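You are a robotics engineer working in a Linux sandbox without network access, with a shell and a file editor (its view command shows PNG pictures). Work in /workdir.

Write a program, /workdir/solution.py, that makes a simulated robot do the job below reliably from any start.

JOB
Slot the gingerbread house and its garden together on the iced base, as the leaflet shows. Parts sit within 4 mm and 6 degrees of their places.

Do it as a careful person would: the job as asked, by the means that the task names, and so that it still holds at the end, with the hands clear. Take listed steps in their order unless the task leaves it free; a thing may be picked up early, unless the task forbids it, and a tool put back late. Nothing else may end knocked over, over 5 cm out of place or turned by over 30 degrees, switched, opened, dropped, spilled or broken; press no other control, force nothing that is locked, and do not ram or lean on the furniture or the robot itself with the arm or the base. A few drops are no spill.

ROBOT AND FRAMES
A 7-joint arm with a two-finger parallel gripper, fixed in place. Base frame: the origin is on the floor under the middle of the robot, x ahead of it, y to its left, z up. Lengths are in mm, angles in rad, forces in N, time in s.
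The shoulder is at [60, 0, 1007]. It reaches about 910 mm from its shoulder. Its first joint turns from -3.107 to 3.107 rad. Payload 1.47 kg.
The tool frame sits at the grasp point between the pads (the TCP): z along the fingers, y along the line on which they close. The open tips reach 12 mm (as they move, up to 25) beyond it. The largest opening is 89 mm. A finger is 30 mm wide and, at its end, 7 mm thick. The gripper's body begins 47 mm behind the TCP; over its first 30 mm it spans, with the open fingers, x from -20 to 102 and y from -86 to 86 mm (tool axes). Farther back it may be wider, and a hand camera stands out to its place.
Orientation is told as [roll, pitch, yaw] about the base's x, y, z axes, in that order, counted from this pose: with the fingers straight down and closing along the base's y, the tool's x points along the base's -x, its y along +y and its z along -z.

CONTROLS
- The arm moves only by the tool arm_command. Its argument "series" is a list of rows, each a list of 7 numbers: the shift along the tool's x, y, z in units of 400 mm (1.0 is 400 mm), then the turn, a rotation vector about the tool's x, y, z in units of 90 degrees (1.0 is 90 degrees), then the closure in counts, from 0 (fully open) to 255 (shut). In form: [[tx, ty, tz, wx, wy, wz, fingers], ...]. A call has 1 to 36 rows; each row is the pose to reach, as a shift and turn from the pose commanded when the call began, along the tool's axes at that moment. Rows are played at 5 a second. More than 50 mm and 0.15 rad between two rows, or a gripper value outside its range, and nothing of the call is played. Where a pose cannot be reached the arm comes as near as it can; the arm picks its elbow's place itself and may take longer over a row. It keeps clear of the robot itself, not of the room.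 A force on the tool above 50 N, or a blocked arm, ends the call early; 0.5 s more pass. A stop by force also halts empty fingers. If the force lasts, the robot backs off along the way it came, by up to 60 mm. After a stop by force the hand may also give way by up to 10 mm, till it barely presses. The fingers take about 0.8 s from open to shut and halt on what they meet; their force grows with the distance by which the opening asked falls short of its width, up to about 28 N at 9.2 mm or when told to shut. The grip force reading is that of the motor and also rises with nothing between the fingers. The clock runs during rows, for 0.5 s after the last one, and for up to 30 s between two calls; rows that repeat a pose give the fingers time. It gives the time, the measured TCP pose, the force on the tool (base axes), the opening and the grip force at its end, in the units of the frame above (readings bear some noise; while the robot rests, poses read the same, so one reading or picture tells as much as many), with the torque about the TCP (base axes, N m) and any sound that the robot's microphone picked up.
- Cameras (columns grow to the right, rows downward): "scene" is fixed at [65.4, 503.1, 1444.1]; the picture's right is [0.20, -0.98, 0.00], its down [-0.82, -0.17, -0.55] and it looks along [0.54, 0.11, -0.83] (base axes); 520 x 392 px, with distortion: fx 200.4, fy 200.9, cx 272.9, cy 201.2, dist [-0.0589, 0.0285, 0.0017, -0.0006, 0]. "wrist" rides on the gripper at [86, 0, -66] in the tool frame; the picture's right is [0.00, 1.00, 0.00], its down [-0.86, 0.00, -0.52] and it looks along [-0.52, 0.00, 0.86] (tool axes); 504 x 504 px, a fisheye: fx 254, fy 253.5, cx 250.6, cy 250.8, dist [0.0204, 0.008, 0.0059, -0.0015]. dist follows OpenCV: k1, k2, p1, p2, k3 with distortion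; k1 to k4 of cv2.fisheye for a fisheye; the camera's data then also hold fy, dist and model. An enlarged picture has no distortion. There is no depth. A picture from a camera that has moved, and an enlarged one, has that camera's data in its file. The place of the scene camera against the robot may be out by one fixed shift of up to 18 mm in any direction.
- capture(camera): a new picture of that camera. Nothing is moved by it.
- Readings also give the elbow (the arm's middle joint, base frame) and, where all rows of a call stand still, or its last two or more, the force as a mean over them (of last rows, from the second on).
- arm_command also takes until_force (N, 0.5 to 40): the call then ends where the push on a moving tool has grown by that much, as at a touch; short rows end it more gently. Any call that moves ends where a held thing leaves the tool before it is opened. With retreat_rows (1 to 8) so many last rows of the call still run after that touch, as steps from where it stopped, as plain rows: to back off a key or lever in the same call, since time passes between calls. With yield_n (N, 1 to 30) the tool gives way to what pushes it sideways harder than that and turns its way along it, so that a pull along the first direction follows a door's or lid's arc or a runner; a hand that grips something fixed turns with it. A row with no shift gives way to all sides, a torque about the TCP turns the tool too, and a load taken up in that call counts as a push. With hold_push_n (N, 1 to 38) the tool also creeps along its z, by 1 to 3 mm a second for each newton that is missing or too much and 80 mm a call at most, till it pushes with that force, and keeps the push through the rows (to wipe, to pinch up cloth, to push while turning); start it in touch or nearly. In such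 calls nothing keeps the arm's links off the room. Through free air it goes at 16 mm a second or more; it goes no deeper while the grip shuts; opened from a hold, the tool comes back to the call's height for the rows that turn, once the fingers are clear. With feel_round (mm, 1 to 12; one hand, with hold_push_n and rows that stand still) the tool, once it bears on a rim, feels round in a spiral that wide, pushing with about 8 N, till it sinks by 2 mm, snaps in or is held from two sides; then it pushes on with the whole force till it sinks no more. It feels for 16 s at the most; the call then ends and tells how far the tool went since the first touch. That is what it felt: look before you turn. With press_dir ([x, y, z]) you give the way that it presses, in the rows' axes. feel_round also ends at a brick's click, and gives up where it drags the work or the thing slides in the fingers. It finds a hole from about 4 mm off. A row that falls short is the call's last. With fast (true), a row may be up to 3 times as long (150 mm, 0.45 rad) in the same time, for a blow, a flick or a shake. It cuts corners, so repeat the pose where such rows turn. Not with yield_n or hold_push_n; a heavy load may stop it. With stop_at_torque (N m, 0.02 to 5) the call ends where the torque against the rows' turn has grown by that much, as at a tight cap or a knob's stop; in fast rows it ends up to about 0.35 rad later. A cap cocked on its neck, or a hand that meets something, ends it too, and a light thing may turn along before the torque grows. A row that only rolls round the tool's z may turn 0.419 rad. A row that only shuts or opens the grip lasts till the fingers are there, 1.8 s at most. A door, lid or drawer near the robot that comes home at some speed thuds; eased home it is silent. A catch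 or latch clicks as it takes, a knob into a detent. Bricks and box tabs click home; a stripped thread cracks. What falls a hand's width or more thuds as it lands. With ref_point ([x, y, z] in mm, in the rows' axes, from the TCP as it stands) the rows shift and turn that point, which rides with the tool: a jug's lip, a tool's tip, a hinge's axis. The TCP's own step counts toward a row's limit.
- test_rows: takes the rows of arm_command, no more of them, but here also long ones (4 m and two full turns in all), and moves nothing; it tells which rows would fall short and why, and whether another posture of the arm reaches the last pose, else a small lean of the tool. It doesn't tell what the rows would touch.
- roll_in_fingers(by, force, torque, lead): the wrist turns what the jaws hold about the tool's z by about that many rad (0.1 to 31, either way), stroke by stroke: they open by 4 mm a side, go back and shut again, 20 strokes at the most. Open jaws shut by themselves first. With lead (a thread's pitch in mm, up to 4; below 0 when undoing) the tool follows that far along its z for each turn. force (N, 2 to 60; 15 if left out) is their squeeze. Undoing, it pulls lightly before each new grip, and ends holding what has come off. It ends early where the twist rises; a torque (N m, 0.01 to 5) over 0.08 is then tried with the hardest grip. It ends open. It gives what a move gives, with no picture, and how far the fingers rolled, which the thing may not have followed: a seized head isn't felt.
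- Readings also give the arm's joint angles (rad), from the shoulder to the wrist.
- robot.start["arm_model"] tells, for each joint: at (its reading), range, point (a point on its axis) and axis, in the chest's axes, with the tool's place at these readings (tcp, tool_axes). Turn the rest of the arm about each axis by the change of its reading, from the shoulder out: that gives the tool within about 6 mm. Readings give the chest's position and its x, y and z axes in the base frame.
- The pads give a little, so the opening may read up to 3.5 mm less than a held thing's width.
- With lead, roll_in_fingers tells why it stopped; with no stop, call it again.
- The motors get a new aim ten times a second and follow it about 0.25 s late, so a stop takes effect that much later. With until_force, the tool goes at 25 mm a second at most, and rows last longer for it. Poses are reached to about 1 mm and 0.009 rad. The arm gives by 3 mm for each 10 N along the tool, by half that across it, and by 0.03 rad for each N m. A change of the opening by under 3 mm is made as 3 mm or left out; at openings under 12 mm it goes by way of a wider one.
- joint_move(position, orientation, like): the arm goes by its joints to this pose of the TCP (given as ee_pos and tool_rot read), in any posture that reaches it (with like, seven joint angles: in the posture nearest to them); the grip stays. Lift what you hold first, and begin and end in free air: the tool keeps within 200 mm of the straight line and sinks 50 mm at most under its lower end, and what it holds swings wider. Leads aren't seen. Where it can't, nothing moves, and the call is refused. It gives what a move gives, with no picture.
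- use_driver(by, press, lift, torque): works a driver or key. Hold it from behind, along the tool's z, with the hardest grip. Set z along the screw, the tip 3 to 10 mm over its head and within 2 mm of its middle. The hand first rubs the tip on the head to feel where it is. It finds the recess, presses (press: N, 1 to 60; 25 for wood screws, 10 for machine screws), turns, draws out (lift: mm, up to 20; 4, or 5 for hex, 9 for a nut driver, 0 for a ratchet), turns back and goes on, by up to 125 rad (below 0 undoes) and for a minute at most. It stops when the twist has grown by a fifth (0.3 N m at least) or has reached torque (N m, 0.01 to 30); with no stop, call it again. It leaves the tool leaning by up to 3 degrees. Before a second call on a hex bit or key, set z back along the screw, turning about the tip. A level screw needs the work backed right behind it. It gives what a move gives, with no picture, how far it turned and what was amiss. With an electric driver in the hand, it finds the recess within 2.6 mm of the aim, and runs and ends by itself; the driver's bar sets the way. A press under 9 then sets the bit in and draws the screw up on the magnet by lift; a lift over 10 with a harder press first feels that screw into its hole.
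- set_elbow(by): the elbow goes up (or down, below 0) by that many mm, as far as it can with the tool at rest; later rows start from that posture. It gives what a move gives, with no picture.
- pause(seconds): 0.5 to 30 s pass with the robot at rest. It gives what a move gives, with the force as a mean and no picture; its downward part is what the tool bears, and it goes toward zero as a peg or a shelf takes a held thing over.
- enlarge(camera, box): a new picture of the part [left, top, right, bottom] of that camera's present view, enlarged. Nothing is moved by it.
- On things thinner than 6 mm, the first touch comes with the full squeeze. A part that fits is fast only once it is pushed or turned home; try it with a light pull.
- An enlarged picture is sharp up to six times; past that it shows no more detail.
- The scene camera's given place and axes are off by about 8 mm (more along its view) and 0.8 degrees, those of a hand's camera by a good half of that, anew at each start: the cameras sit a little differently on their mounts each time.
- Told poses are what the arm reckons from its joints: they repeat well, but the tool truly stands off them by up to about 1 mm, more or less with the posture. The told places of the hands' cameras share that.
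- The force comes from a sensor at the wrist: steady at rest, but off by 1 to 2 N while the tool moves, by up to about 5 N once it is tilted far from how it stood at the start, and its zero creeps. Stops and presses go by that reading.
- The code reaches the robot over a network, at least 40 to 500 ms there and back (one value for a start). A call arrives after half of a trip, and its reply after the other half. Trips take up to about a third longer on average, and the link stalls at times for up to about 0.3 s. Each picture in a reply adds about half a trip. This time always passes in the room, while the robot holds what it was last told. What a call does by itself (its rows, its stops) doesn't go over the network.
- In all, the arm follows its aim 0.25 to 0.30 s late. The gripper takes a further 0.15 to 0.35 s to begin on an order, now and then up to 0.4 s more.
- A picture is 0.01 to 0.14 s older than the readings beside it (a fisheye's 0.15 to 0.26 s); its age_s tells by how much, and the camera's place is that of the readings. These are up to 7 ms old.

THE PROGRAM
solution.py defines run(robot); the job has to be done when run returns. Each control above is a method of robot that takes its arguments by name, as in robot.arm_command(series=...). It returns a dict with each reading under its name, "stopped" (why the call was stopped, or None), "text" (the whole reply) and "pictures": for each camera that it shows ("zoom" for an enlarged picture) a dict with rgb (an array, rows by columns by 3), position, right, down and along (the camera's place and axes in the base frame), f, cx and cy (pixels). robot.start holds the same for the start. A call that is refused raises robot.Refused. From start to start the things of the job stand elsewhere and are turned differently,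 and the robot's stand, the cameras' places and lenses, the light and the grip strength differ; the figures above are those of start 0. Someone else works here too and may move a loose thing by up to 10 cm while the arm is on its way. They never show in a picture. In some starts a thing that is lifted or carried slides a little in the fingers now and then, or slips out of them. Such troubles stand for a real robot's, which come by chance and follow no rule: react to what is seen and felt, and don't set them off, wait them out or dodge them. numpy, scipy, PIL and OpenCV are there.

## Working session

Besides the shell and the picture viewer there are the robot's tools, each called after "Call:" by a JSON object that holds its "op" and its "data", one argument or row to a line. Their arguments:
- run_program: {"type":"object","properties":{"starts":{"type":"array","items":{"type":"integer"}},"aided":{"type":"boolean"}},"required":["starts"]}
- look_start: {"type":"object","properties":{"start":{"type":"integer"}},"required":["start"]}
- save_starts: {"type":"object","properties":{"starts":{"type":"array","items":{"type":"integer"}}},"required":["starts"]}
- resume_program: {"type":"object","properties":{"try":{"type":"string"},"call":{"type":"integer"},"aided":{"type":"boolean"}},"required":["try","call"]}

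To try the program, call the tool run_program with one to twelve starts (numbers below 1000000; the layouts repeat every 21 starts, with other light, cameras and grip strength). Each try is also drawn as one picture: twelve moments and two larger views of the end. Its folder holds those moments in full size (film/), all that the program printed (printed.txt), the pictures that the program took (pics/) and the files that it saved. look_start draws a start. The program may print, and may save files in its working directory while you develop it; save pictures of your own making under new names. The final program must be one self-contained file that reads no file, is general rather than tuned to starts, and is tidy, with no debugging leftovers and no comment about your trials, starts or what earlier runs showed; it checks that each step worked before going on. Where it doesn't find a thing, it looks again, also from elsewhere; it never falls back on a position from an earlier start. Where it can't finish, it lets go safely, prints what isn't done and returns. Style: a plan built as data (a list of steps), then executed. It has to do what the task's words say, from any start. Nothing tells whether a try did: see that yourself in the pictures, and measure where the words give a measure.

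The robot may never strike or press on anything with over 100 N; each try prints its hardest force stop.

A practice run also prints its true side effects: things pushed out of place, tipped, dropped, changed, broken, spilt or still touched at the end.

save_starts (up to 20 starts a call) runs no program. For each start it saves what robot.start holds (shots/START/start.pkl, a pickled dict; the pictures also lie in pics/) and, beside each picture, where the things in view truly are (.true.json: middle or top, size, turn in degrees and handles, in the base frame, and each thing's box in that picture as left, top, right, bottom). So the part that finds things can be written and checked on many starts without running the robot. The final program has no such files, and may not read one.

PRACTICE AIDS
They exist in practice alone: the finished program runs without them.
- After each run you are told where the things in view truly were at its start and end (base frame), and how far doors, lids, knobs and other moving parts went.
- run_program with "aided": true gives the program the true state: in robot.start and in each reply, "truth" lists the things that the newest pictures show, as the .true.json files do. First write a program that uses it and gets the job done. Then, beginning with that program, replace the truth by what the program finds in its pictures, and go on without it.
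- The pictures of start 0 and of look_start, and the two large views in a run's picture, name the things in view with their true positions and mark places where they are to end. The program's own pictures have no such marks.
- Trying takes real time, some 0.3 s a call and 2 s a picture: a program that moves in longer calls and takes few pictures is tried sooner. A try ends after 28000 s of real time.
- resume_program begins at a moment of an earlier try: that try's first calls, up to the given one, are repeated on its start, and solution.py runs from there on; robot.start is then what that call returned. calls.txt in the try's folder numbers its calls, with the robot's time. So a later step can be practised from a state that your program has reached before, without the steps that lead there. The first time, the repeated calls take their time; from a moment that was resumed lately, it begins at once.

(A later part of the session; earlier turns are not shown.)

View /workdir/v/a.png

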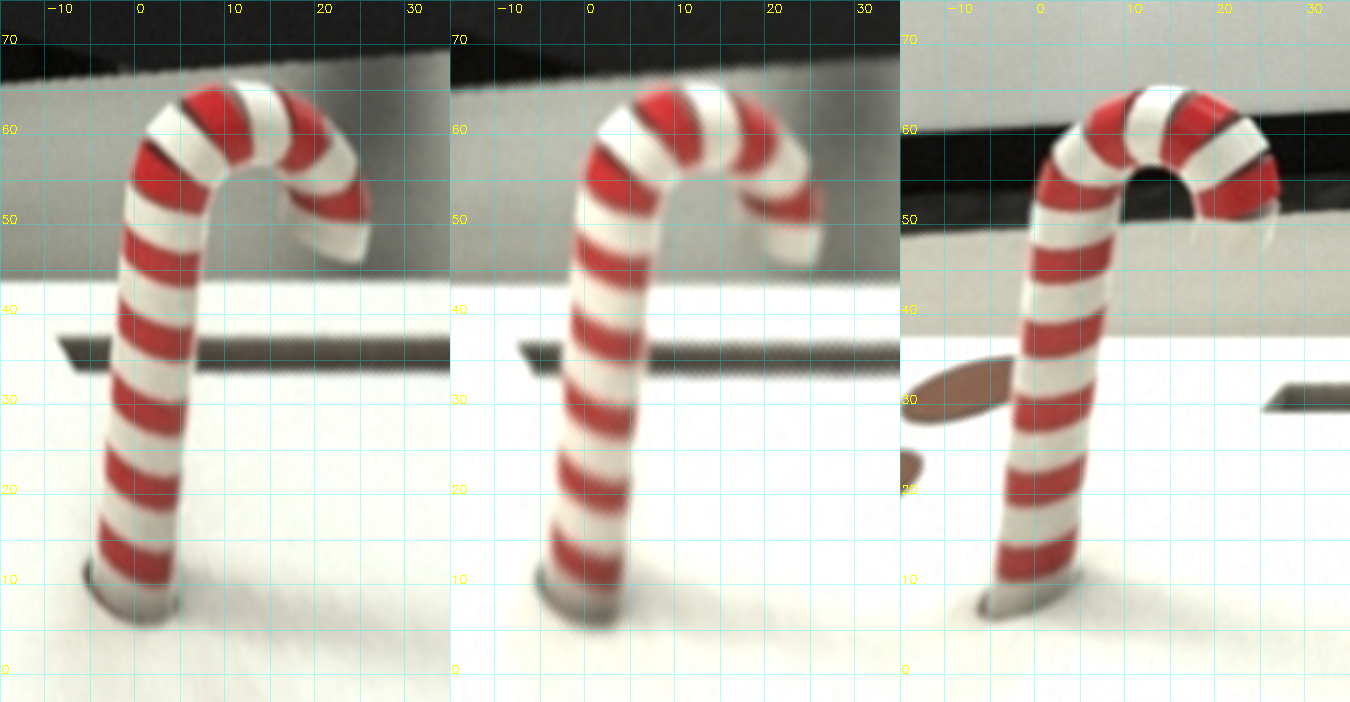

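```bash
cd /workdir; wc -l src/*.py; cat build.sh; cat src/20_shapes.py
```

```text
   115 src/00_head.py
   184 src/10_solids.py
   115 src/20_shapes.py
   120 src/30_views.py
   148 src/40_fit.py
   214 src/45_search.py
   215 src/50_arm.py
   170 src/60_plan.py
   209 src/65_grips.py
   481 src/70_scene.py
   128 src/75_insert.py
   217 src/80_build.py
  2316 total
#!/bin/bash
# build.sh [extra files appended]
cat /workdir/src/[0-9]*.py "$@" > /workdir/solution.py
# ---------------------------------------------------------------------------------------------
# The kit, and the hand
# ---------------------------------------------------------------------------------------------

BROWN, CHOCOLATE, DARK_GREEN, LIGHT_GREEN, RED, WHITE, MINT, ORANGE, INK, PLAIN = range(10)
BLACK = CHOCOLATE

THICK = 6.0
PLAY = 1.2
BOARD = 20.0
DEPTH = 9.0
STOCK_DEPTH = 11.0
SLOPE = 40 * DEG
UPRIGHT = turn(X, np.pi / 2)
SIDEWAYS = pose(np.c_[Y, Z, X])


def plate(colour, half):
    """A flat part that stands on the origin, along x."""
    return Shape(prism(colour, mirrored(half), -THICK / 2, THICK / 2, frame=UPRIGHT))


def slot(length, x, y):
    return rectangle(length + 1.6, THICK + PLAY, x, y)


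def slot_across(length, x, y):
    return rectangle(THICK + PLAY, length + 1.6, x, y)


def iced_base():
    holes = [slot(30, 0, -12), circle(12.25, -112, 70), slot(120, 0, 0), slot(120, 0, 80)]
    for side in (-1, 1):
        holes += [slot_across(112, 45 * side, 40), slot(70, 78 * side, -94), circle(4.5, 34 * side, -58),
                  slot(30, 102 * side, -35), slot_across(30, 102 * side, -35)]
    return Shape(prism(WHITE, rectangle(268, 218, corner=15), -DEPTH, 0, holes, spacing=2, rims_only=True),
                 prism(PLAIN, rectangle(280, 230), -BOARD - 1, -DEPTH, spacing=5),
                 *(prism(BROWN, circle(8, 0, -32 - 21 * k), -0.5, 0.3) for k in range(4)))


def parts_rack():
    holes = [slot(30, 0, -235)] + [slot(length, side * x, y) for side in (-1, 1) for length, x, y in (
        (120, 66, 0), (112, 66, -60), (30, 34, -120), (30, 100, -120), (70, 66, -180))]
    outline = rectangle(272, 300, 0, -115, 12)
    return Shape(prism(WHITE, outline, -STOCK_DEPTH, 0, holes, spacing=3, rims_only=True),
                 prism(PLAIN, outline, -BOARD, -STOCK_DEPTH, spacing=8))


def candy_cane():
    shaft = [(3.7, z) for z in np.linspace(0, 53, 14)]
    solids = [lathe(PLAIN, shaft[::13], sides=16)]
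    solids += [lathe(RED, shaft[k:k + 2], sides=16, spacing=1.1) for k in range(1, 13, 2)]
    crook = np.r_[circle(9, 9, 53, 8, np.pi, 0), [(18, 49)]]
    for colour, start, end in zip([RED, WHITE] * 4, crook, crook[1:]):
        frame = shift(start[0], 0, start[1]) @ turn(Y, np.arctan2(*(end - start)))
        solids.append(lathe(colour, [(4, 0), (4, np.linalg.norm(end - start))], frame, 16, 1.1))
    return Shape(*solids, clarity=0.55)


def sugar_snowman():
    return Shape(
        lathe(WHITE, [(11.5, 0), (11.5, 10), (14, 12.5), (15, 16.5), (14.2, 21.5), (12, 26), (9.5, 29)]),
        lathe(RED, [(10.2, 29), (10.8, 30.5), (10.2, 32)]),
        lathe(WHITE, [(9, 32), (10.6, 35), (11, 38), (10.4, 41.5), (8.5, 45)]),
        lathe(CHOCOLATE, [(11.7, 45), (11.7, 47)]),
        lathe(CHOCOLATE, [(7, 47), (7, 57)]),
        lathe(ORANGE, [(1.3, 10), (1.3, 15)], shift(z=38) @ UPRIGHT, 12, 0.7), gloss=0.7)


TREE = [(15, 0), (15, 12), (27, 12), (16.7, 31), (22.7, 31), (12.3, 49), (17.4, 49)]
WALL = plate(BROWN, [(56, 0), (56, 62), (45, 62), (43.6, 59), (43.6, 31), (36.4, 31), (36.4, 59), (35, 62)])
GABLE = plate(BROWN, [(40, 0), (41.4, 3), (41.4, 32), (48.6, 32), (48.6, 3), (50, 0), (60, 0), (60, 58), (40.2, 74.6),
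                      (45.3, 80.6), (46, 83.9), (38.3, 90.3), (35, 89.2), (30.2, 83), (0, 108.3)])
DOOR = plate(CHOCOLATE, np.r_[[(15, 0)], circle(15, 0, 34, 5, 0, np.pi / 2).round(6)])
FENCE = plate(BROWN, [(35, 0), (35, 29.6), (28, 36.4), (21, 29.5), (14, 36.4), (7, 29.5), (0, 36.4)])
DARK_TREE = plate(DARK_GREEN, TREE + [(6.7, 66), (5, 66), (3.6, 63), (3.6, 33)])
LIGHT_TREE = plate(LIGHT_GREEN, [(3.6, 34.6), (3.6, 3), (5, 0)] + TREE + [(0, 76)])
ROOF = Shape(prism(BROWN, rectangle(90, 124), 0, THICK, [rectangle(16, 8.4, 0, y) for y in (-40, 40)]),
             lathe(RED, [(9, 6), (9, 16), (7.5, 20.5), (4.5, 23), (0.5, 24)]))
CHIMNEY = Shape(prism(BROWN, mirrored([(0, 11.5), (14.8, 0), (14.8, 38)]), -13, 13, frame=UPRIGHT),
                prism(WHITE, rectangle(31.4, 27.2, corner=1.5), 38, 40))
CANE = candy_cane()
SNOWMAN = sugar_snowman()
BASE = iced_base()
RACK = parts_rack()
TRAY = Shape(prism(MINT, rectangle(271, 300, 0, -68, 12), -BOARD, 0, spacing=3, rims_only=True))
LEANING = turn(X, 60 * DEG)
LEAFLET = Shape(prism(PLAIN, rectangle(430, 305, 0, 150), -4, 4, frame=LEANING, spacing=4),
                prism(PLAIN, rectangle(430, 150, 0, 75), 0, 3, spacing=8))
TABLE = Shape(prism(PLAIN, rectangle(3000, 3000), -40, 0, spacing=3000))


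def fingertip(opening):
    return np.interp(opening, [22, 47, 70, 89], [25, 23.5, 19, 12])


@lru_cache(maxsize=None)
def hand(opening):
    """The gripper, the hand camera and the wrist, in the tool frame."""
    pad, tip = opening / 2, fingertip(opening)
    knuckle = np.interp(opening, [0, 22, 47, 89], [53, 62, 73, 86])
    solids = [prism(BLACK, mirrored([(22, -45), (26, -52), (38, -110), (38, -165)]), -54, 54, frame=UPRIGHT, spacing=3),
              prism(BLACK, rectangle(24, 30, -47), -125, -82, spacing=3),
              lathe(BLACK, [(46, -300), (46, -165)], spacing=6)]
    for side in (-1, 1):
        links = [(pad + 1, tip - 40), (pad + 16, tip - 38), (pad + 22, tip - 44), (knuckle - 6, tip - 62),
                 (knuckle, tip - 68), (knuckle, tip - 80), (pad + 1, tip - 80)]
        solids += [prism(BLACK, rectangle(30, 7, 0, side * (pad + 3.5)), tip - 40, tip, spacing=3),
                   prism(BLACK, rectangle(20, 7, 0, side * (pad + 10.5)), tip - 45, tip - 8, spacing=3),
                   prism(BLACK, np.multiply(links, (side, 1)), -18, 18, frame=SIDEWAYS, spacing=3)]
    camera = prism(BLACK, [(30, -135), (30, -100), (74, -66), (100, -62), (111, -75), (111, -110)], -18, 18,
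                   frame=UPRIGHT, spacing=3)
    return Shape(*solids), Shape(*solids, camera)
```

```bash
cd /workdir; cat src/75_insert.py; cat src/80_build.py
```

```text
# ---------------------------------------------------------------------------------------------
# Setting a part in by sight and touch
# ---------------------------------------------------------------------------------------------

class Guess:
    """The odds of where an opening truly is, counted from where it is seen to be."""

    CELL = 0.1
    GRID = np.stack(np.meshgrid(*[np.arange(-50, 51) * CELL] * 2, indexing="ij"), -1)

    def __init__(self, window, across, doubt):
        """The sight is surer across the pads than along them."""
        self.window = window
        distance = np.hypot(self.GRID @ across / 0.7, self.GRID @ (across[1], -across[0]) / 1.1) / doubt
        self.odds = (1 + distance ** 2 / 4) ** -3

    def best(self):
        chance = uniform_filter(self.odds, 2 * np.round(self.window / self.CELL) + 1, mode="constant")
        chance = gaussian_filter(chance, 0.3 / self.CELL, mode="constant")
        return self.GRID[np.unravel_index(chance.argmax(), chance.shape)]

    def rule_out(self, offset, widening, far_end, push):
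        """Takes in that the part met something at the offset.

        far_end holds the log odds that its +x end did, and push is the sideways force on it.
        """
        miss = offset - self.GRID
        along, across = np.moveaxis(expit((self.window + widening - np.abs(miss)) / 0.15), -1, 0)
        self.odds *= 0.05 + 0.5 * (1 - across) + across * (1 - along) * expit(far_end * np.sign(miss[..., 0]))
        self.odds *= expit(-2 * ramp(np.linalg.norm(push), 0.6, 1.6) * (miss @ unit(push)))
        self.odds /= self.odds.sum()


class Insertion:
    """Brings the held part over a place, lines it up by sight and lowers it by touch.

    Levels are heights over the place. The last rim that the part has to pass is sharp, so there it
    goes down step by step: at rest the wrist feels a touch too light to turn the part in the fingers.
    """

    TOUCH, PRESS, STEP, SEATED, TRIES = 1.3, 3.0, 1.2, 4.0, 20

    def __init__(self, scene, part):
        self.scene, self.arm, self.part, self.hold = scene, scene.mover.arm, part, part.parent
        self.place, self.doubt = self.hold.place, 1 if self.hold.origin.parent else 1.5
        self.rim = DEPTH if self.place.entry > 2 * DEPTH else self.place.entry

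    def over(self, level, offset=(0, 0)):
        return self.place.goal(offset, level) @ inverse(self.part.pose) @ self.arm.pose

    def error(self):
        return between(self.place.pose, self.part.pose @ inverse(self.place.stance))

    def level(self):
        return self.error()[2]

    def look(self, wary=False):
        if not self.arm.holds:
            raise Trouble(f"the {self.part.name} slipped out")
        if self.place.parent and not self.scene.measure_held(self.part, self.place, wary * 6 / self.doubt):
            raise Trouble(f"the {self.place.parent.name} isn't where it was")

    def line_up(self, level, offset):
        for _ in range(3):
            if np.linalg.norm(self.error()[3:]) > 0.3 * DEG:
                self.arm.settle(self.over(level, offset), self.place.pose[:3, 2])

    def lower(self, level, offset, step):
        way = [self.over(self.level() - 1, offset), self.over(level, offset)]
        return self.arm.follow(way, step=step, until_force=self.PRESS)

    def load(self, rest):
        """The force and the torque on the tool since it read so, in the place's axes."""
        return (self.arm.wrench - rest) @ self.place.pose[:3, :3]

    def probe(self, offset):
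        """Lowers the part at the offset till it meets something. Returns the load then."""
        arm, rest = self.arm, self.arm.wrench
        if self.level() > self.rim + 9:
            if self.level() > self.place.entry > self.rim:
                self.line_up(self.place.entry + 5, offset)
            if not self.lower(self.rim + 5, offset, 1.8):
                return self.load(rest)
            self.look()
        self.line_up(self.rim + 4.5, offset)
        rest = arm.wrench
        for level in self.rim + self.STEP * np.arange(2, -4, -1):
            if not arm.send([self.over(level, offset)] * 3) or self.load(rest)[0, 2] > self.TOUCH:
                return self.load(rest)
        self.lower(-2.5, offset, 0.9)
        return self.load(rest)

    def far_end(self, force, torque):
        """The log odds that the foot of the part was met at its +x end, and not at the other."""
        points, goal = carry(self.place.stance, self.part.shape.points), self.place.pose
        half = points[points[:, 2] < 1, 0].max() * (self.rim == DEPTH)
        x, _, z = carry(inverse(goal), self.arm.pose[:3, 3]) - self.error()[:3]
        spot_x = x + (-z * force[0] - torque[1]) / max(force[2], self.TOUCH)
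        return np.clip(2 * half * spot_x / 30 ** 2, -2.5, 2.5)

    def first_guess(self):
        return Guess(self.place.window, unit(self.hold.pose[:3, 1] @ self.place.pose[:3, :2]), self.doubt)

    def run(self):
        arm, hold, entry = self.arm, self.hold, self.place.entry
        self.scene.mover.travel(self.over(entry + 18))
        self.look(wary=True)
        if apart(arm.pose, self.over(entry + 14))[0] > 6:
            arm.follow([self.over(entry + 16)], step=4)
        guess = self.first_guess()
        for attempt in range(self.TRIES):
            offset = guess.best()
            force, torque = self.probe(offset)
            level = self.level()
            met = entry if level > entry - 4 else self.rim
            early = level - met
            if arm.holds and (self.place.parent is None or (level < self.SEATED and early < 2)):
                return
            if 2 <= early < 8 and np.hypot(*force[:2]) < 0.7:
                hold.local = hold.local @ shift(z=-early / (hold.pose[:3, 2] @ self.place.pose[:3, 2]))
                guess = self.first_guess()
            else:
                guess.rule_out(self.error()[:2], 1.2 * (met > self.rim), self.far_end(force, torque), force[:2])
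            arm.follow([self.over(max(self.level(), self.rim) + 4.5, offset)], step=2)
            self.look(wary=attempt % 2)
        raise Trouble(f"the {self.part.name} won't go in")


# ---------------------------------------------------------------------------------------------
# Doing the steps
# ---------------------------------------------------------------------------------------------

class Builder:
    """Carries out the plan.

    The arm goes on for about the overrun before a drop is felt.
    """

    ROUNDS, OVERRUN = 10, 70.0

    def __init__(self, robot):
        self.arm = Arm(robot)
        self.kinematics = self.arm.kinematics
        self.mover = Mover(self.arm, [])
        self.scene = Scene(Eyes(robot, self.arm), self.mover)
        self.planner, self.base = Planner(self.scene), self.scene.base

    def prepare(self):
        self.arm.fingers(gap_for(THICK))
        views = self.scene.survey()
        for part in self.scene.parts:
            if part.step.board is None:
                with suppress(Trouble):
                    self.scene.find(part, views)
        with suppress(Trouble):
            self.draw_rack_near()

    def draw_rack_near(self):
        """Pulls the rack round a little by one of its parts, if its far parts are hard to reach."""
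        rack, kinematics = self.scene.boards["rack"], self.kinematics
        load = self.scene.load(rack)
        others = [body for body in self.scene.bodies if body not in load and body is not self.scene.table]
        far = [part for part in load[1:] if part.kind in (WALLS, GABLES)]
        middle = shift(*RACK.centre)

        def moved(x, y, degrees):
            return rack.pose @ middle @ spot(x, y, 0, degrees * DEG) @ inverse(middle)

        def effort(x, y, degrees):
            total = 3 * any((x, y, degrees)) + np.hypot(x, y) / 30 + abs(degrees) / 15
            for part in far:
                grips, widths, costs = grips_of(part.kind)
                usual = (grips[:, 2, 2] < -0.7) & (widths == THICK)
                poses = moved(x, y, degrees) @ part.local @ grips[usual]
                total += np.min(costs[usual] + 2 * leaning(poses) + 2 * kinematics.strain(shift(z=25) @ poses))
            return total

        shifts = [(0, 0)] + [tuple(point) for radius in (20, 38) for point in circle(radius, 0, 0, 7, np.pi, 2 * np.pi)]
        moves = sorted(((*point, degrees) for point in shifts for degrees in range(-21, 22, 7)),
                       key=lambda move: effort(*move))
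        for move in moves[:moves.index((0, 0, 0))]:
            way = steps_through([rack.pose, moved(*move)], 8, 0.05)
            if clearance(RACK, way, others, 7).min() >= min(6, clearance(RACK, rack.pose, others, 7)[0] - 1):
                return self.drag(rack, way[-1])

    def drag(self, board, goal):
        """Slides a board over the table by a part that stands in it."""
        for handle in [part for part in self.scene.load(board)[1:] if part.kind is FENCES]:
            transfer = self.planner.best(handle, [Place(handle.pose, board, 0)])
            if transfer:
                grip = self.grasp(handle, transfer).grip
                way = steps_through([board.pose, goal], 2, 0.01)
                self.arm.follow([T @ handle.local @ grip for T in way], step=3, swing=0.02, until_force=25)
                board.local = self.arm.pose @ inverse(handle.local @ grip)
                self.let_go(transfer.width)
                return self.scene.find_board(board, self.scene.measure_board)

    def grasp(self, part, transfer):
        """Looks at the part on the way to it, and closes the fingers on it. Returns the transfer as gripped."""
        arm = self.arm
        arm.fingers(gap_for(transfer.width))
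        for back, closely in ((2.5 * STANDOFF, False), (STANDOFF, True)):
            T = part.pose @ transfer.grip @ shift(z=-back)
            if self.kinematics.postures(T)[1][0] == np.inf or self.mover.room(T)[0] < 3:
                T = part.pose @ transfer.grip @ shift(z=-STANDOFF)
            self.mover.travel(T)
            if not self.scene.measure(part, closely):
                raise Trouble(f"the {part.name} isn't where it was")
        T = part.pose @ transfer.grip
        if not arm.follow([T @ shift(z=4 - STANDOFF), T], step=4.5, until_force=4.5) and apart(arm.pose, T)[0] > 2.5:
            self.let_go(transfer.width)
            raise Trouble(f"the fingers met something at the {part.name}")
        lean = np.arctan2(*part.pose[2, 1:3])
        if part.parent and transfer.width < 10 and DEG < abs(lean) < 12 * DEG:
            part.local = part.local @ shift(z=5) @ turn(X, -lean) @ shift(z=-5)
            arm.follow([part.pose @ transfer.grip], step=3, swing=0.04, until_force=4.5)
        off = between(part.pose @ transfer.grip, arm.pose) * (1, 0, 1, 0, 1, 0)
        arm.fingers(transfer.width - part.kind.squeeze)
        if not (arm.holds and -3.6 < arm.opening - transfer.width < 2.5):
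            self.let_go(transfer.width)
            raise Trouble(f"the fingers missed the {part.name}")
        return transfer._replace(grip=transfer.grip @ twist(off))

    def let_go(self, width):
        self.arm.fingers(gap_for(width))
        self.arm.follow([self.arm.aim @ shift(z=-STANDOFF)], step=10)

    def is_covered(self, part):
        others = [other for other in self.scene.parts if other is not part and other in self.scene.bodies]
        return part.parent is self.base and clearance(part.shape, shift(z=20) @ part.pose, others, 1)[0] < -2

    def way_up(self):
        """The move that frees a loose part once it is held: straight up, or aslant from under something."""
        def rubbing(way):
            poses = [shift(*way * distance) @ self.arm.aim for distance in range(4, 37, 4)]
            return ramp(-self.mover.room(poses, 2), -1, 2).sum() - way[2] + self.kinematics.strain(poses[-1]) / 10

        return 30 * min([Z] + [unit((x, y, z)) for z in (6, 2, 0.8, 0.2) for x, y in circle(1, count=8)], key=rubbing)

    def pick(self, part):
        """Takes the part up."""
        arm, depth = self.arm, part.step.entry if part.parent is self.base else STOCK_DEPTH
        if self.is_covered(part):
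            raise Trouble(f"something rests on the {part.name}")
        transfer = self.grasp(part, self.planner.next_transfer(part))
        origin = Place(part.pose, part.parent, depth)
        Hold(arm.tool, part, transfer, origin)
        if not arm.follow([shift(*((depth + 9) * Z if origin.parent else self.way_up())) @ arm.aim], step=4):
            raise Trouble(f"the {part.name} didn't come up")

    def sits(self, part):
        distance, angle = part.error(self.base)
        return part in self.scene.bodies and not part.rides_on(self.arm.tool) and distance < 3 and angle < 4.5 * DEG

    def put(self, part):
        """Sets the held part where it is to go, lets go and looks at it."""
        hold = part.parent
        Insertion(self.scene, part).run()
        reached = part.pose
        part.put(hold.place.goal(), self.base)
        if not self.sits(part):
            part.put(reached)
        self.let_go(hold.width)
        if not self.scene.examine(part, from_here=True):
            raise Trouble(f"the {part.name} isn't where it was put")
        if part.parent and not self.sits(part):
            self.scene.examine(part)

    def recover(self, part):
        """Finds out how things stand after a trouble."""
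        arm, scene = self.arm, self.scene
        if part.rides_on(arm.tool):
            hold = part.parent
            if arm.holds:
                return scene.find_board(self.base, scene.measure_board)
            part.put(part.pose)
            scene.forget(part)
            back, on = ((place.goal() - part.pose)[:3, 3] * (1, 1, 0) for place in (hold.origin, hold.place))
            if min(np.linalg.norm(back), np.linalg.norm(on)) < 15:
                place = hold.place if np.linalg.norm(on) < 15 else hold.origin
                part.put(place.goal(), place.parent)
                scene.know(part)
            else:
                part.put(shift(*unit(back) * min(np.linalg.norm(back), self.OVERRUN)) @ part.pose)
            self.let_go(hold.width)
        if part in scene.bodies:
            if part.parent:
                scene.find_board(part.parent, scene.measure_board)
            if not scene.examine(part):
                scene.forget(part)

    def achieve(self, part):
        """Works on one step till its part sits in its place."""
        for _ in range(self.ROUNDS):
            try:
                if part not in self.scene.bodies:
                    self.scene.find(part)
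                if not self.sits(part):
                    if not part.rides_on(self.arm.tool):
                        self.pick(part)
                    self.put(part)
                if self.sits(part):
                    return part.put(part.pose, self.base)
            except Trouble:
                with suppress(Trouble):
                    self.recover(part)
        raise Trouble(f"the {part.name} can't be put in its place")

    def inspect(self, part):
        """Looks at a finished step once more, and mends it if it no longer holds."""
        if not self.is_covered(part):
            if not (self.scene.examine(part) and self.sits(part)) and not self.scene.examine(part):
                self.scene.forget(part)
            self.achieve(part)

    def build(self):
        self.prepare()
        for stage in (self.achieve, self.inspect):
            for part in self.scene.parts:
                stage(part)

    def withdraw(self):
        """Sets down what the hand may still hold, and takes the hand clear."""
        arm, scene = self.arm, self.scene
        for part in [part for part in scene.parts if part.rides_on(arm.tool)]:
            hold = part.parent
            with suppress(Trouble):
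                self.mover.travel(shift(z=hold.origin.entry + 15) @ hold.origin.pose @ inverse(part.pose) @ arm.pose)
            arm.follow([shift(z=scene.table.position[2] - arm.pose[2, 3]) @ arm.aim], step=4, until_force=3)
            part.put(part.pose)
            self.let_go(hold.width)
        with suppress(Trouble):
            self.mover.overview(np.clip(bearing(self.kinematics.outward(self.base.position)), -2, 2), 0)


def run(robot):
    builder = Builder(robot)
    try:
        builder.build()
    except (Trouble, robot.Refused) as trouble:
        print(f"Stopped: {trouble}.")
    left = [part.name for part in builder.scene.parts if not builder.sits(part)]
    with suppress(robot.Refused):
        builder.withdraw()
    print(f"Not in place: {', '.join(left)}." if left else "The house and its garden are built.")
```

```bash
cd /workdir; cat src/00_head.py src/10_solids.py src/60_plan.py
```

```text
"""Builds the gingerbread house and its garden on the iced base, in the leaflet's order.

Every thing is known by its shape. It is found by its colours, and its pose is then measured by
fitting its outline to the pictures. Lengths are in mm, angles in rad, poses are 4 x 4 matrices.
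"""

from collections import namedtuple
from contextlib import suppress
from functools import lru_cache
from itertools import product

import cv2
import numpy as np
from scipy.ndimage import (gaussian_filter, gaussian_filter1d, grey_closing, grey_opening, maximum_filter,
                           minimum_filter, uniform_filter, uniform_filter1d)
from scipy.spatial.transform import Rotation
from scipy.special import expit

X, Y, Z = np.eye(3)
DEG = np.pi / 180


# ---------------------------------------------------------------------------------------------
# Poses
# ---------------------------------------------------------------------------------------------

def unit(v):
    v = np.asarray(v, float)
    return v / (np.linalg.norm(v, axis=-1, keepdims=True) + 1e-12)


def pose(rotation=np.eye(3), position=(0, 0, 0)):
    T = np.eye(4)
    T[:3, :3], T[:3, 3] = rotation, position
    return T


def shift(x=0.0, y=0.0, z=0.0):
    return pose(position=(x, y, z))


def turn(axis, angle):
    return pose(Rotation.from_rotvec(np.multiply(axis, angle)).as_matrix())


def spot(x, y, z=0.0, yaw=0.0):
    return shift(x, y, z) @ turn(Z, yaw)


def inverse(T):
    return pose(T[:3, :3].T, -T[:3, :3].T @ T[:3, 3])


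def twist(step):
    """The pose given by a shift and a rotation vector."""
    return pose(Rotation.from_rotvec(step[3:]).as_matrix(), step[:3])


def between(A, B):
    """The shift and the rotation vector from A to B, in A's axes."""
    T = inverse(A) @ B
    return np.r_[T[:3, 3], Rotation.from_matrix(T[:3, :3]).as_rotvec()]


def apart(A, B):
    """The distance and the angle between two poses."""
    step = between(A, B)
    return np.linalg.norm(step[:3]), np.linalg.norm(step[3:])


def carry(T, points):
    return np.asarray(points, float) @ T[:3, :3].T + T[:3, 3]


def bearing(v):
    return np.arctan2(v[1], v[0])


def wrap(angle):
    return (angle + np.pi) % (2 * np.pi) - np.pi


def ramp(value, low, high):
    return np.clip((value - low) / (high - low), 0, 1)


class Frame:
    """A pose that rides on another one."""

    def __init__(self, local, parent=None):
        self.local, self.parent = local, parent

    @property
    def pose(self):
        return self.local if self.parent is None else self.parent.pose @ self.local

    @property
    def position(self):
        return self.pose[:3, 3]

    def put(self, T, parent=None):
        self.local, self.parent = (T if parent is None else inverse(parent.pose) @ T), parent

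    def rides_on(self, frame):
        return self is frame or (self.parent is not None and self.parent.rides_on(frame))


class Body(Frame):
    """A thing of known shape."""

    def __init__(self, name, shape, local, parent=None):
        super().__init__(local, parent)
        self.name, self.shape = name, shape


# ---------------------------------------------------------------------------------------------
# Solids
# ---------------------------------------------------------------------------------------------

Edges = namedtuple("Edges", "points tangents left right colours")


class Region:
    """The signed distance to a flat outline with holes."""

    def __init__(self, outline, holes=()):
        outline = np.array(outline, float)
        self.cell = max(0.2, np.ptp(outline, axis=0).max() / 700)
        self.low, self.high = outline.min(0) - 20, outline.max(0) + 20
        mask = np.zeros(np.ceil((self.high - self.low) / self.cell).astype(int)[::-1] + 1, np.uint8)
        for fill, loop in [(1, outline)] + [(0, hole) for hole in holes]:
            corners = np.round((np.array(loop) - self.low) / self.cell * 16).astype(np.int32)
            cv2.fillPoly(mask, [corners], fill, shift=4)
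        outside, inside = (cv2.distanceTransform(m, cv2.DIST_L2, 0) for m in (1 - mask, mask))
        self.field = (outside - inside) * self.cell

    def distance(self, u, v):
        near_u, near_v = np.clip(u, self.low[0], self.high[0]), np.clip(v, self.low[1], self.high[1])
        column = ((near_u - self.low[0]) / self.cell + 0.5).astype(int)
        row = ((near_v - self.low[1]) / self.cell + 0.5).astype(int)
        return self.field[row, column] + np.hypot(u - near_u, v - near_v)


def loft_edges(rings, colours, spacing, caps=None):
    """Points along the edges of the skin over a stack of rings, with the normals on both sides."""
    onward = np.roll(rings, -1, 1)
    faces = unit(np.cross(onward[:-1] - rings[1:], onward[1:] - rings[:-1]))
    if caps is None:
        caps = unit([-np.cross(rings[0], onward[0]).sum(0), np.cross(rings[-1], onward[-1]).sum(0)])
    bands = np.concatenate([np.broadcast_to(caps[0], faces[:1].shape), faces,
                            np.broadcast_to(caps[1], faces[:1].shape)])
    colours = np.broadcast_to(colours, len(rings))[:, None].repeat(rings.shape[1], 1)
    around, along = (rings, onward, bands[:-1], bands[1:]), (rings[:-1], rings[1:], np.roll(faces, 1, 1), faces)
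    start, end, left, right = (np.r_[a.reshape(-1, 3), b.reshape(-1, 3)] for a, b in zip(around, along))
    colours = np.r_[colours.ravel(), colours[:-1].ravel()]
    counts = np.ceil(np.linalg.norm(end - start, axis=1) / spacing).astype(int)
    edge = np.repeat(np.arange(len(counts)), counts)
    share = (np.arange(len(edge)) - (np.cumsum(counts) - counts)[edge] + 0.5) / counts[edge]
    points = start[edge] + share[:, None] * (end - start)[edge]
    return Edges(points, unit(end - start)[edge], left[edge], right[edge], colours[edge])


def joined(edge_sets):
    return Edges(*(np.concatenate(field) for field in zip(*edge_sets)))


def counterclockwise(loop):
    loop = np.array(loop, float)
    onward = np.roll(loop, -1, 0)
    return loop if (loop[:, 0] * onward[:, 1] - loop[:, 1] * onward[:, 0]).sum() > 0 else loop[::-1]


class Solid:
    """A piece of a shape: its edges, and the signed distance to it."""

    def __init__(self, colour, edges, field, frame, low, high):
        self.colour, self.field, self.frame, self.back = colour, field, frame, inverse(frame)
        self.low, self.high = np.array(low, float), np.array(high, float)
        self.corners = carry(frame, list(product(*zip(low, high))))
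        self.edges = Edges(carry(frame, edges.points), *(v @ frame[:3, :3].T for v in edges[1:4]), edges.colours)

    def distance(self, points, cap):
        points = carry(self.back, points)
        near = ((points > self.low - cap) & (points < self.high + cap)).all(-1)
        distance = np.full(near.shape, float(cap))
        distance[near] = np.minimum(self.field(points[near]), cap)
        return distance

    def hit(self, origin, rays, margin):
        """How far each ray goes till it comes within the margin of the solid."""
        origin, rays = carry(self.back, origin), rays @ self.frame[:3, :3] + 1e-9
        a, b = (self.low - margin - origin) / rays, (self.high + margin - origin) / rays
        enter, leave = np.maximum(np.minimum(a, b).max(1), 0), np.maximum(a, b).min(1)
        depth, through = np.full(len(rays), np.inf), np.flatnonzero(leave > enter)
        if len(through):
            steps = np.linspace(enter[through], leave[through], 40, axis=1)
            inside = self.field(origin + steps[..., None] * rays[through, None]) < margin
            depth[through] = np.where(inside, steps, np.inf).min(1)
        return depth


def prism(colour, outline, bottom, top, holes=(), frame=np.eye(4), spacing=1.5, rims_only=False):
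    """An outline drawn out along z. With rims_only it is known by the rims of its top face alone."""
    region = Region(outline, holes)

    def field(p):
        across, along = region.distance(p[..., 0], p[..., 1]), np.maximum(bottom - p[..., 2], p[..., 2] - top)
        return np.hypot(np.maximum(across, 0), np.maximum(along, 0)) + np.minimum(np.maximum(across, along), 0)

    loops = [counterclockwise(outline)] + [counterclockwise(hole)[::-1] for hole in holes]
    rings = [np.array([np.c_[loop, np.full(len(loop), z)] for z in (bottom, top)]) for loop in loops]
    edges = joined(loft_edges(ring, colour, spacing, (-Z, Z)) for ring in rings)
    if rims_only:
        edges = Edges(*(column[edges.right[:, 2] > 0.9] for column in edges))
        edges = edges._replace(left=0.01 * edges.left - Z)
    return Solid(colour, edges, field, frame, [*loops[0].min(0), bottom], [*loops[0].max(0), top])


def lathe(colour, profile, frame=np.eye(4), sides=24, spacing=2.0):
    """The solid swept by a profile of (radius, height), listed from the bottom up."""
    region = Region(mirrored(profile))
    rings = np.array([np.c_[circle(r, count=sides), np.full(sides, z)] for r, z in profile])
    return Solid(colour, loft_edges(rings, colour, spacing),
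                 lambda p: region.distance(np.hypot(p[..., 0], p[..., 1]), p[..., 2]),
                 frame, rings.min((0, 1)), rings.max((0, 1)))


def circle(radius, x=0.0, y=0.0, count=24, first=0.0, last=None):
    angles = np.linspace(0, 2 * np.pi, count, endpoint=False) if last is None else np.linspace(first, last, count)
    return np.c_[x + radius * np.cos(angles), y + radius * np.sin(angles)]


def rectangle(length, width, x=0.0, y=0.0, corner=0.0):
    return np.concatenate([
        circle(corner, x + sx * (length / 2 - corner), y + sy * (width / 2 - corner),
               5 if corner else 1, k * np.pi / 2, (k + 1) * np.pi / 2)
        for k, (sx, sy) in enumerate([(1, 1), (-1, 1), (-1, -1), (1, -1)])])


def mirrored(half):
    """The whole outline from its right half, listed from the bottom up."""
    half = np.array(half, float)
    return np.r_[half, half[half[:, 0] > 0][::-1] * (-1, 1)]


class Shape:
    """A union of solids.

    gloss: how much its edges count even where their colour is off
    clarity: the share of its outline that pictures bring out
    """

    def __init__(self, *solids, gloss=0.0, clarity=1.0):
        self.solids, self.gloss, self.clarity = solids, gloss, clarity
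        self.low = np.min([solid.corners.min(0) for solid in solids], 0)
        self.high = np.max([solid.corners.max(0) for solid in solids], 0)
        self.centre, self.radius = (self.low + self.high) / 2, np.linalg.norm(self.high - self.low) / 2
        edges = joined(solid.edges for solid in solids)
        on_skin = np.abs(self.distance(edges.points)) < 0.7
        self.edges = Edges(*(field[on_skin] for field in edges))
        _, sparse = np.unique(np.round(self.edges.points / 3), axis=0, return_index=True)
        self.points = self.edges.points[sparse]

    def distance(self, points, cap=3.0):
        """The signed distance of the points, told up to the cap."""
        near = ((points > self.low - cap) & (points < self.high + cap)).all(-1)
        distance = np.full(near.shape, float(cap))
        if near.any():
            distance[near] = np.min([solid.distance(points[near], cap) for solid in self.solids], 0)
        return distance


def carry_many(poses, points):
    return points @ poses[:, :3, :3].transpose(0, 2, 1) + poses[:, None, :3, 3]


def stood(shape, T):
    """The pose of a shape, turned as T, with its middle over the origin and its lowest point at z = 0."""
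    points = carry(T, shape.edges.points)
    return shift(*-carry(T, shape.centre)[:2], -points[:, 2].min()) @ T


def clearance(shape, poses, bodies, cap):
    """The least distance from the bodies of a shape at each of the poses, told up to the cap."""
    poses = np.reshape(poses, (-1, 4, 4))
    least = np.full(len(poses), float(cap))
    for body in bodies:
        there = inverse(body.pose) @ poses
        back = np.linalg.inv(there)
        near = least > -1
        for one, other, placed in ((shape, body.shape, there), (body.shape, shape, back)):
            corners = carry_many(placed, np.array(list(product(*zip(one.low, one.high)))))
            near &= ((corners.min(1) < other.high + cap) & (corners.max(1) > other.low - cap)).all(1)
        for one, other, placed in ((shape, body.shape, there), (body.shape, shape, back)):
            if near.any():
                least[near] = np.minimum(least[near], other.distance(carry_many(placed[near], one.points), cap).min(1))
    return least


# ---------------------------------------------------------------------------------------------
# The plan
# ---------------------------------------------------------------------------------------------

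# A pinch: the point between the pads, the line on which they close, the width, and what it costs.
# One that skims takes a part that lies flat, with the pads' corners just over the ground.
Pinch = namedtuple("Pinch", "point axis width cost skims", defaults=(0, False))
Step = namedtuple("Step", "kind label place entry board stock")

AS_IS = (np.eye(4),)
EITHER_WAY = (np.eye(4), turn(Z, np.pi))
ON_A_FACE = (UPRIGHT, UPRIGHT.T)
ON_AN_END = (turn(Y, np.pi / 2), turn(Y, -np.pi / 2))
FIRMLY = 8.0


class Kind:
    """What is alike in the parts of one kind.

    rests: how it may be turned where it lies on level ground
    stances: how it may be turned where it is stood in a spare slot, to be gripped anew
    squeeze: how far past its width the fingers are told to close, for gingerbread dents
    window: by how much it may miss its place, along its x and y, and still go in
    slack, wobble: how far it can shift, and turn about its axes, where it stands in stock
    sway: by how many degrees it may be tilted when it hasn't gone in right
    """

    def __init__(self, shape, symmetries, pinches, rests=ON_A_FACE, stances=(), squeeze=4.6, window=(0.8, 0.5),
                 slack=2, wobble=(4, 0.05, 2), sway=4):
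        self.shape, self.symmetries, self.pinches = shape, symmetries, pinches
        self.rests, self.stances, self.squeeze, self.window = rests, stances, squeeze, window
        self.play, self.misfit = freedom((slack, slack, 0.05), wobble), freedom(2, (sway, sway, 4))


class Place(Frame):
    """Where a part is set, along z. The stance is its pose there.

    entry: how far over the place it first meets what takes it, or 0 where it is just set down
    """

    def __init__(self, T, board, entry, window=(2, 2), stance=np.eye(4)):
        self.put(T, board)
        self.entry, self.window, self.stance = entry, np.array(window), stance

    def goal(self, offset=(0, 0), level=0.0):
        return self.pose @ shift(*offset, level) @ self.stance


class Part(Body):
    """A part of the kit, with the step that puts it in its place."""

    def __init__(self, step, local, parent=None):
        super().__init__(step.label, step.kind.shape, local, parent)
        self.kind, self.step = step.kind, step

    @property
    def middle(self):
        return carry(self.pose, self.shape.centre)

    def error(self, base):
        """How far the part's middle is from its place, and by what angle it is turned from it."""
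        middle = shift(*self.shape.centre)
        return min((apart(base.pose @ self.step.place @ T @ middle, self.pose @ middle) for T in self.kind.symmetries),
                   key=lambda error: error[1])


class Hold(Frame):
    """Where a part is pinched: y across the pads, and z towards what is up at the part's goal."""

    def __init__(self, tool, part, transfer, origin):
        up = unit((transfer.place.goal() @ transfer.grip)[2, :3] * (1, 0, 1))
        tip = fingertip(transfer.width)
        pads = np.array(list(product(range(-15, 16), [transfer.width / 2], tip - np.arange(20))))
        gaps = part.shape.distance(carry(transfer.grip, pads), 20)
        super().__init__(pose(np.c_[np.cross(Y, up), Y, up], pads[gaps < gaps.min() + 1].mean(0) * (1, 0, 1)), tool)
        self.first, self.width, self.origin, self.place = self.local, transfer.width, origin, transfer.place
        self.flat, self.measured = transfer.width < THICK + 3 and abs(transfer.grip[1, 1]) > 0.9, False
        part.local, part.parent = inverse(transfer.grip @ self.local), self

    def play(self, slid):
        """How far the part may be off in the fingers.

        The pads keep a flat one parallel. It may have been taken off centre, and later a touch may turn it.
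        """
        if not self.flat:
            return freedom((1.5, 0.4, 4 if slid else 0.02), 2)
        along, deep, turned = (1.5, 4, 2) if slid else (0.1, 0.1, 1.5) if self.measured else (1.5, 0.5, 0.2)
        return freedom((along, 0.4, deep), (0.15, turned, 0.15))

    def likeliest(self):
        return self.first @ twist(between(self.first, self.local) * ((1, 0, 1, 0, 1, 0) if self.flat else 1))


def by_faces(shape, width=THICK, pitch=5):
    """Pinches across the faces of a flat part."""
    points = np.array(list(product(np.arange(-60, 61, pitch), [0], np.arange(2, 108, 3))), float)
    return [Pinch(point, Y, width) for point in points[shape.distance(points, 9) < 8]]


def by_edges(width, xs, zs, degrees=0, cost=3):
    """Pinches across the edges of a flat part, on a line that slopes down to its +x by that angle."""
    return [Pinch(np.array([x, 0.0, z]), turn(Y, degrees * DEG)[:3, 0], width, cost, True) for x, z in product(xs, zs)]


def round_about(heights, width, angles=range(0, 180, 15), cost=0):
    """Pinches across the z axis of a round part."""
    return [Pinch(Z * z, turn(Z, angle * DEG)[:3, 0], width, cost) for z in heights for angle in angles]


TREE_TIPS = by_edges(54, [0], [12]) + by_edges(45.4, [0], [31]) + by_edges(34.8, [0], [49])
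GABLE_TABS = by_edges(13, [39.1], [83.4], 40) + by_edges(13, [-39.1], [83.4], -40)

WALLS = Kind(WALL, EITHER_WAY, by_faces(WALL) + by_edges(62, (-50, -25, 0, 25, 50), [31], 90), stances=ON_AN_END)
DOORS = Kind(DOOR, EITHER_WAY, by_faces(DOOR) + by_edges(30, [0], (15, 25, 31)), stances=AS_IS, squeeze=FIRMLY)
GABLES = Kind(GABLE, EITHER_WAY, by_faces(GABLE) + GABLE_TABS)
SNOWMEN = Kind(SNOWMAN, AS_IS, round_about([38], 22.6, range(-30, 31, 15)) + round_about([16.5], 30),
               AS_IS + (turn(X, 98 * DEG),), squeeze=FIRMLY, window=(0.65, 0.65), wobble=0.3)
ROOFS = Kind(ROOF, EITHER_WAY, round_about([13], 18, [0]) + round_about([13], 18, range(15, 180, 15), 9), AS_IS,
             squeeze=2.0, window=(2, 0.8), wobble=(0.05, 0.05, 4))
CHIMNEYS = Kind(CHIMNEY, EITHER_WAY, round_about([30], 31.2, [0]) + round_about([30], 27.2, [90]),
                AS_IS + ON_A_FACE + ON_AN_END + (turn(X, np.pi),), squeeze=3, window=(2, 2), wobble=(0.05, 0.05, 4), sway=0.3)
DARK_TREES = Kind(DARK_TREE, EITHER_WAY, by_faces(DARK_TREE) + TREE_TIPS, stances=AS_IS)
LIGHT_TREES = Kind(LIGHT_TREE, EITHER_WAY, by_faces(LIGHT_TREE) + TREE_TIPS, stances=AS_IS)
CANES = Kind(CANE, AS_IS, by_faces(CANE, 8) + by_edges(8, [0], (25, 33)) + by_edges(26, [9], [52]), squeeze=FIRMLY,
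             window=(0.45, 0.45), slack=0.5, wobble=(1.5, 0.5, 10))
FENCES = Kind(FENCE, EITHER_WAY, by_faces(FENCE) + by_edges(70, [0], (15, 26)) + by_edges(36.4, (-28, 0, 28), [18.2], 90),
              stances=ON_AN_END)


def in_slot(x, y, degrees=0):
    return spot(x, y, -DEPTH, degrees * DEG)


def in_stock(x, y):
    return shift(x, y, -STOCK_DEPTH)


def in_hole(x, y):
    return shift(x, y, -STOCK_DEPTH - 1) @ turn(Y, 2 * DEG)


def on_slope(side):
    return shift(35.8 * side, 40, 69.8) @ turn(Y, SLOPE * side)


# The leaflet's steps. Places are in the base's frame, the entry is how far over its place a part
# first meets what takes it, and the stock is where the kit holds the part.
PLAN = [
    Step(WALLS, "left side wall", in_slot(-45, 40, 90), DEPTH, "rack", in_stock(66, -60)),
    Step(WALLS, "right side wall", in_slot(45, 40, 90), DEPTH, "rack", in_stock(-66, -60)),
    Step(DOORS, "door", in_slot(0, -12), DEPTH, "rack", in_stock(0, -235)),
    Step(GABLES, "back gable", in_slot(0, 80), 62, "rack", in_stock(66, 0)),
    Step(GABLES, "front gable", in_slot(0, 0), 62, "rack", in_stock(-66, 0)),
    Step(SNOWMEN, "snowman", in_slot(-112, 70), DEPTH, None, None),
    Step(ROOFS, "left roof panel", on_slope(-1), 11, "tray", shift(-64)),
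    Step(ROOFS, "right roof panel", on_slope(1), 11, "tray", shift(64)),
    Step(CHIMNEYS, "chimney", shift(0, 40, 96.9), 0, "tray", shift(0, -177)),
    Step(DARK_TREES, "left dark tree half", in_slot(-102, -35), DEPTH, "rack", in_stock(-34, -120)),
    Step(DARK_TREES, "right dark tree half", in_slot(102, -35), DEPTH, "rack", in_stock(-100, -120)),
    Step(LIGHT_TREES, "left light tree half", in_slot(-102, -35, 90), 66, "rack", in_stock(34, -120)),
    Step(LIGHT_TREES, "right light tree half", in_slot(102, -35, 90), 66, "rack", in_stock(100, -120)),
    Step(CANES, "left candy cane", in_slot(-34, -58, 180), DEPTH, "tray", in_hole(-95.7, -113)),
    Step(CANES, "right candy cane", in_slot(34, -58), DEPTH, "tray", in_hole(-35.7, -113)),
    Step(FENCES, "left fence", in_slot(-78, -94), DEPTH, "rack", in_stock(66, -180)),
    Step(FENCES, "right fence", in_slot(78, -94), DEPTH, "rack", in_stock(-66, -180)),
]

SPARE_SLOTS = [step.place for step in PLAN if step.kind is FENCES]
```

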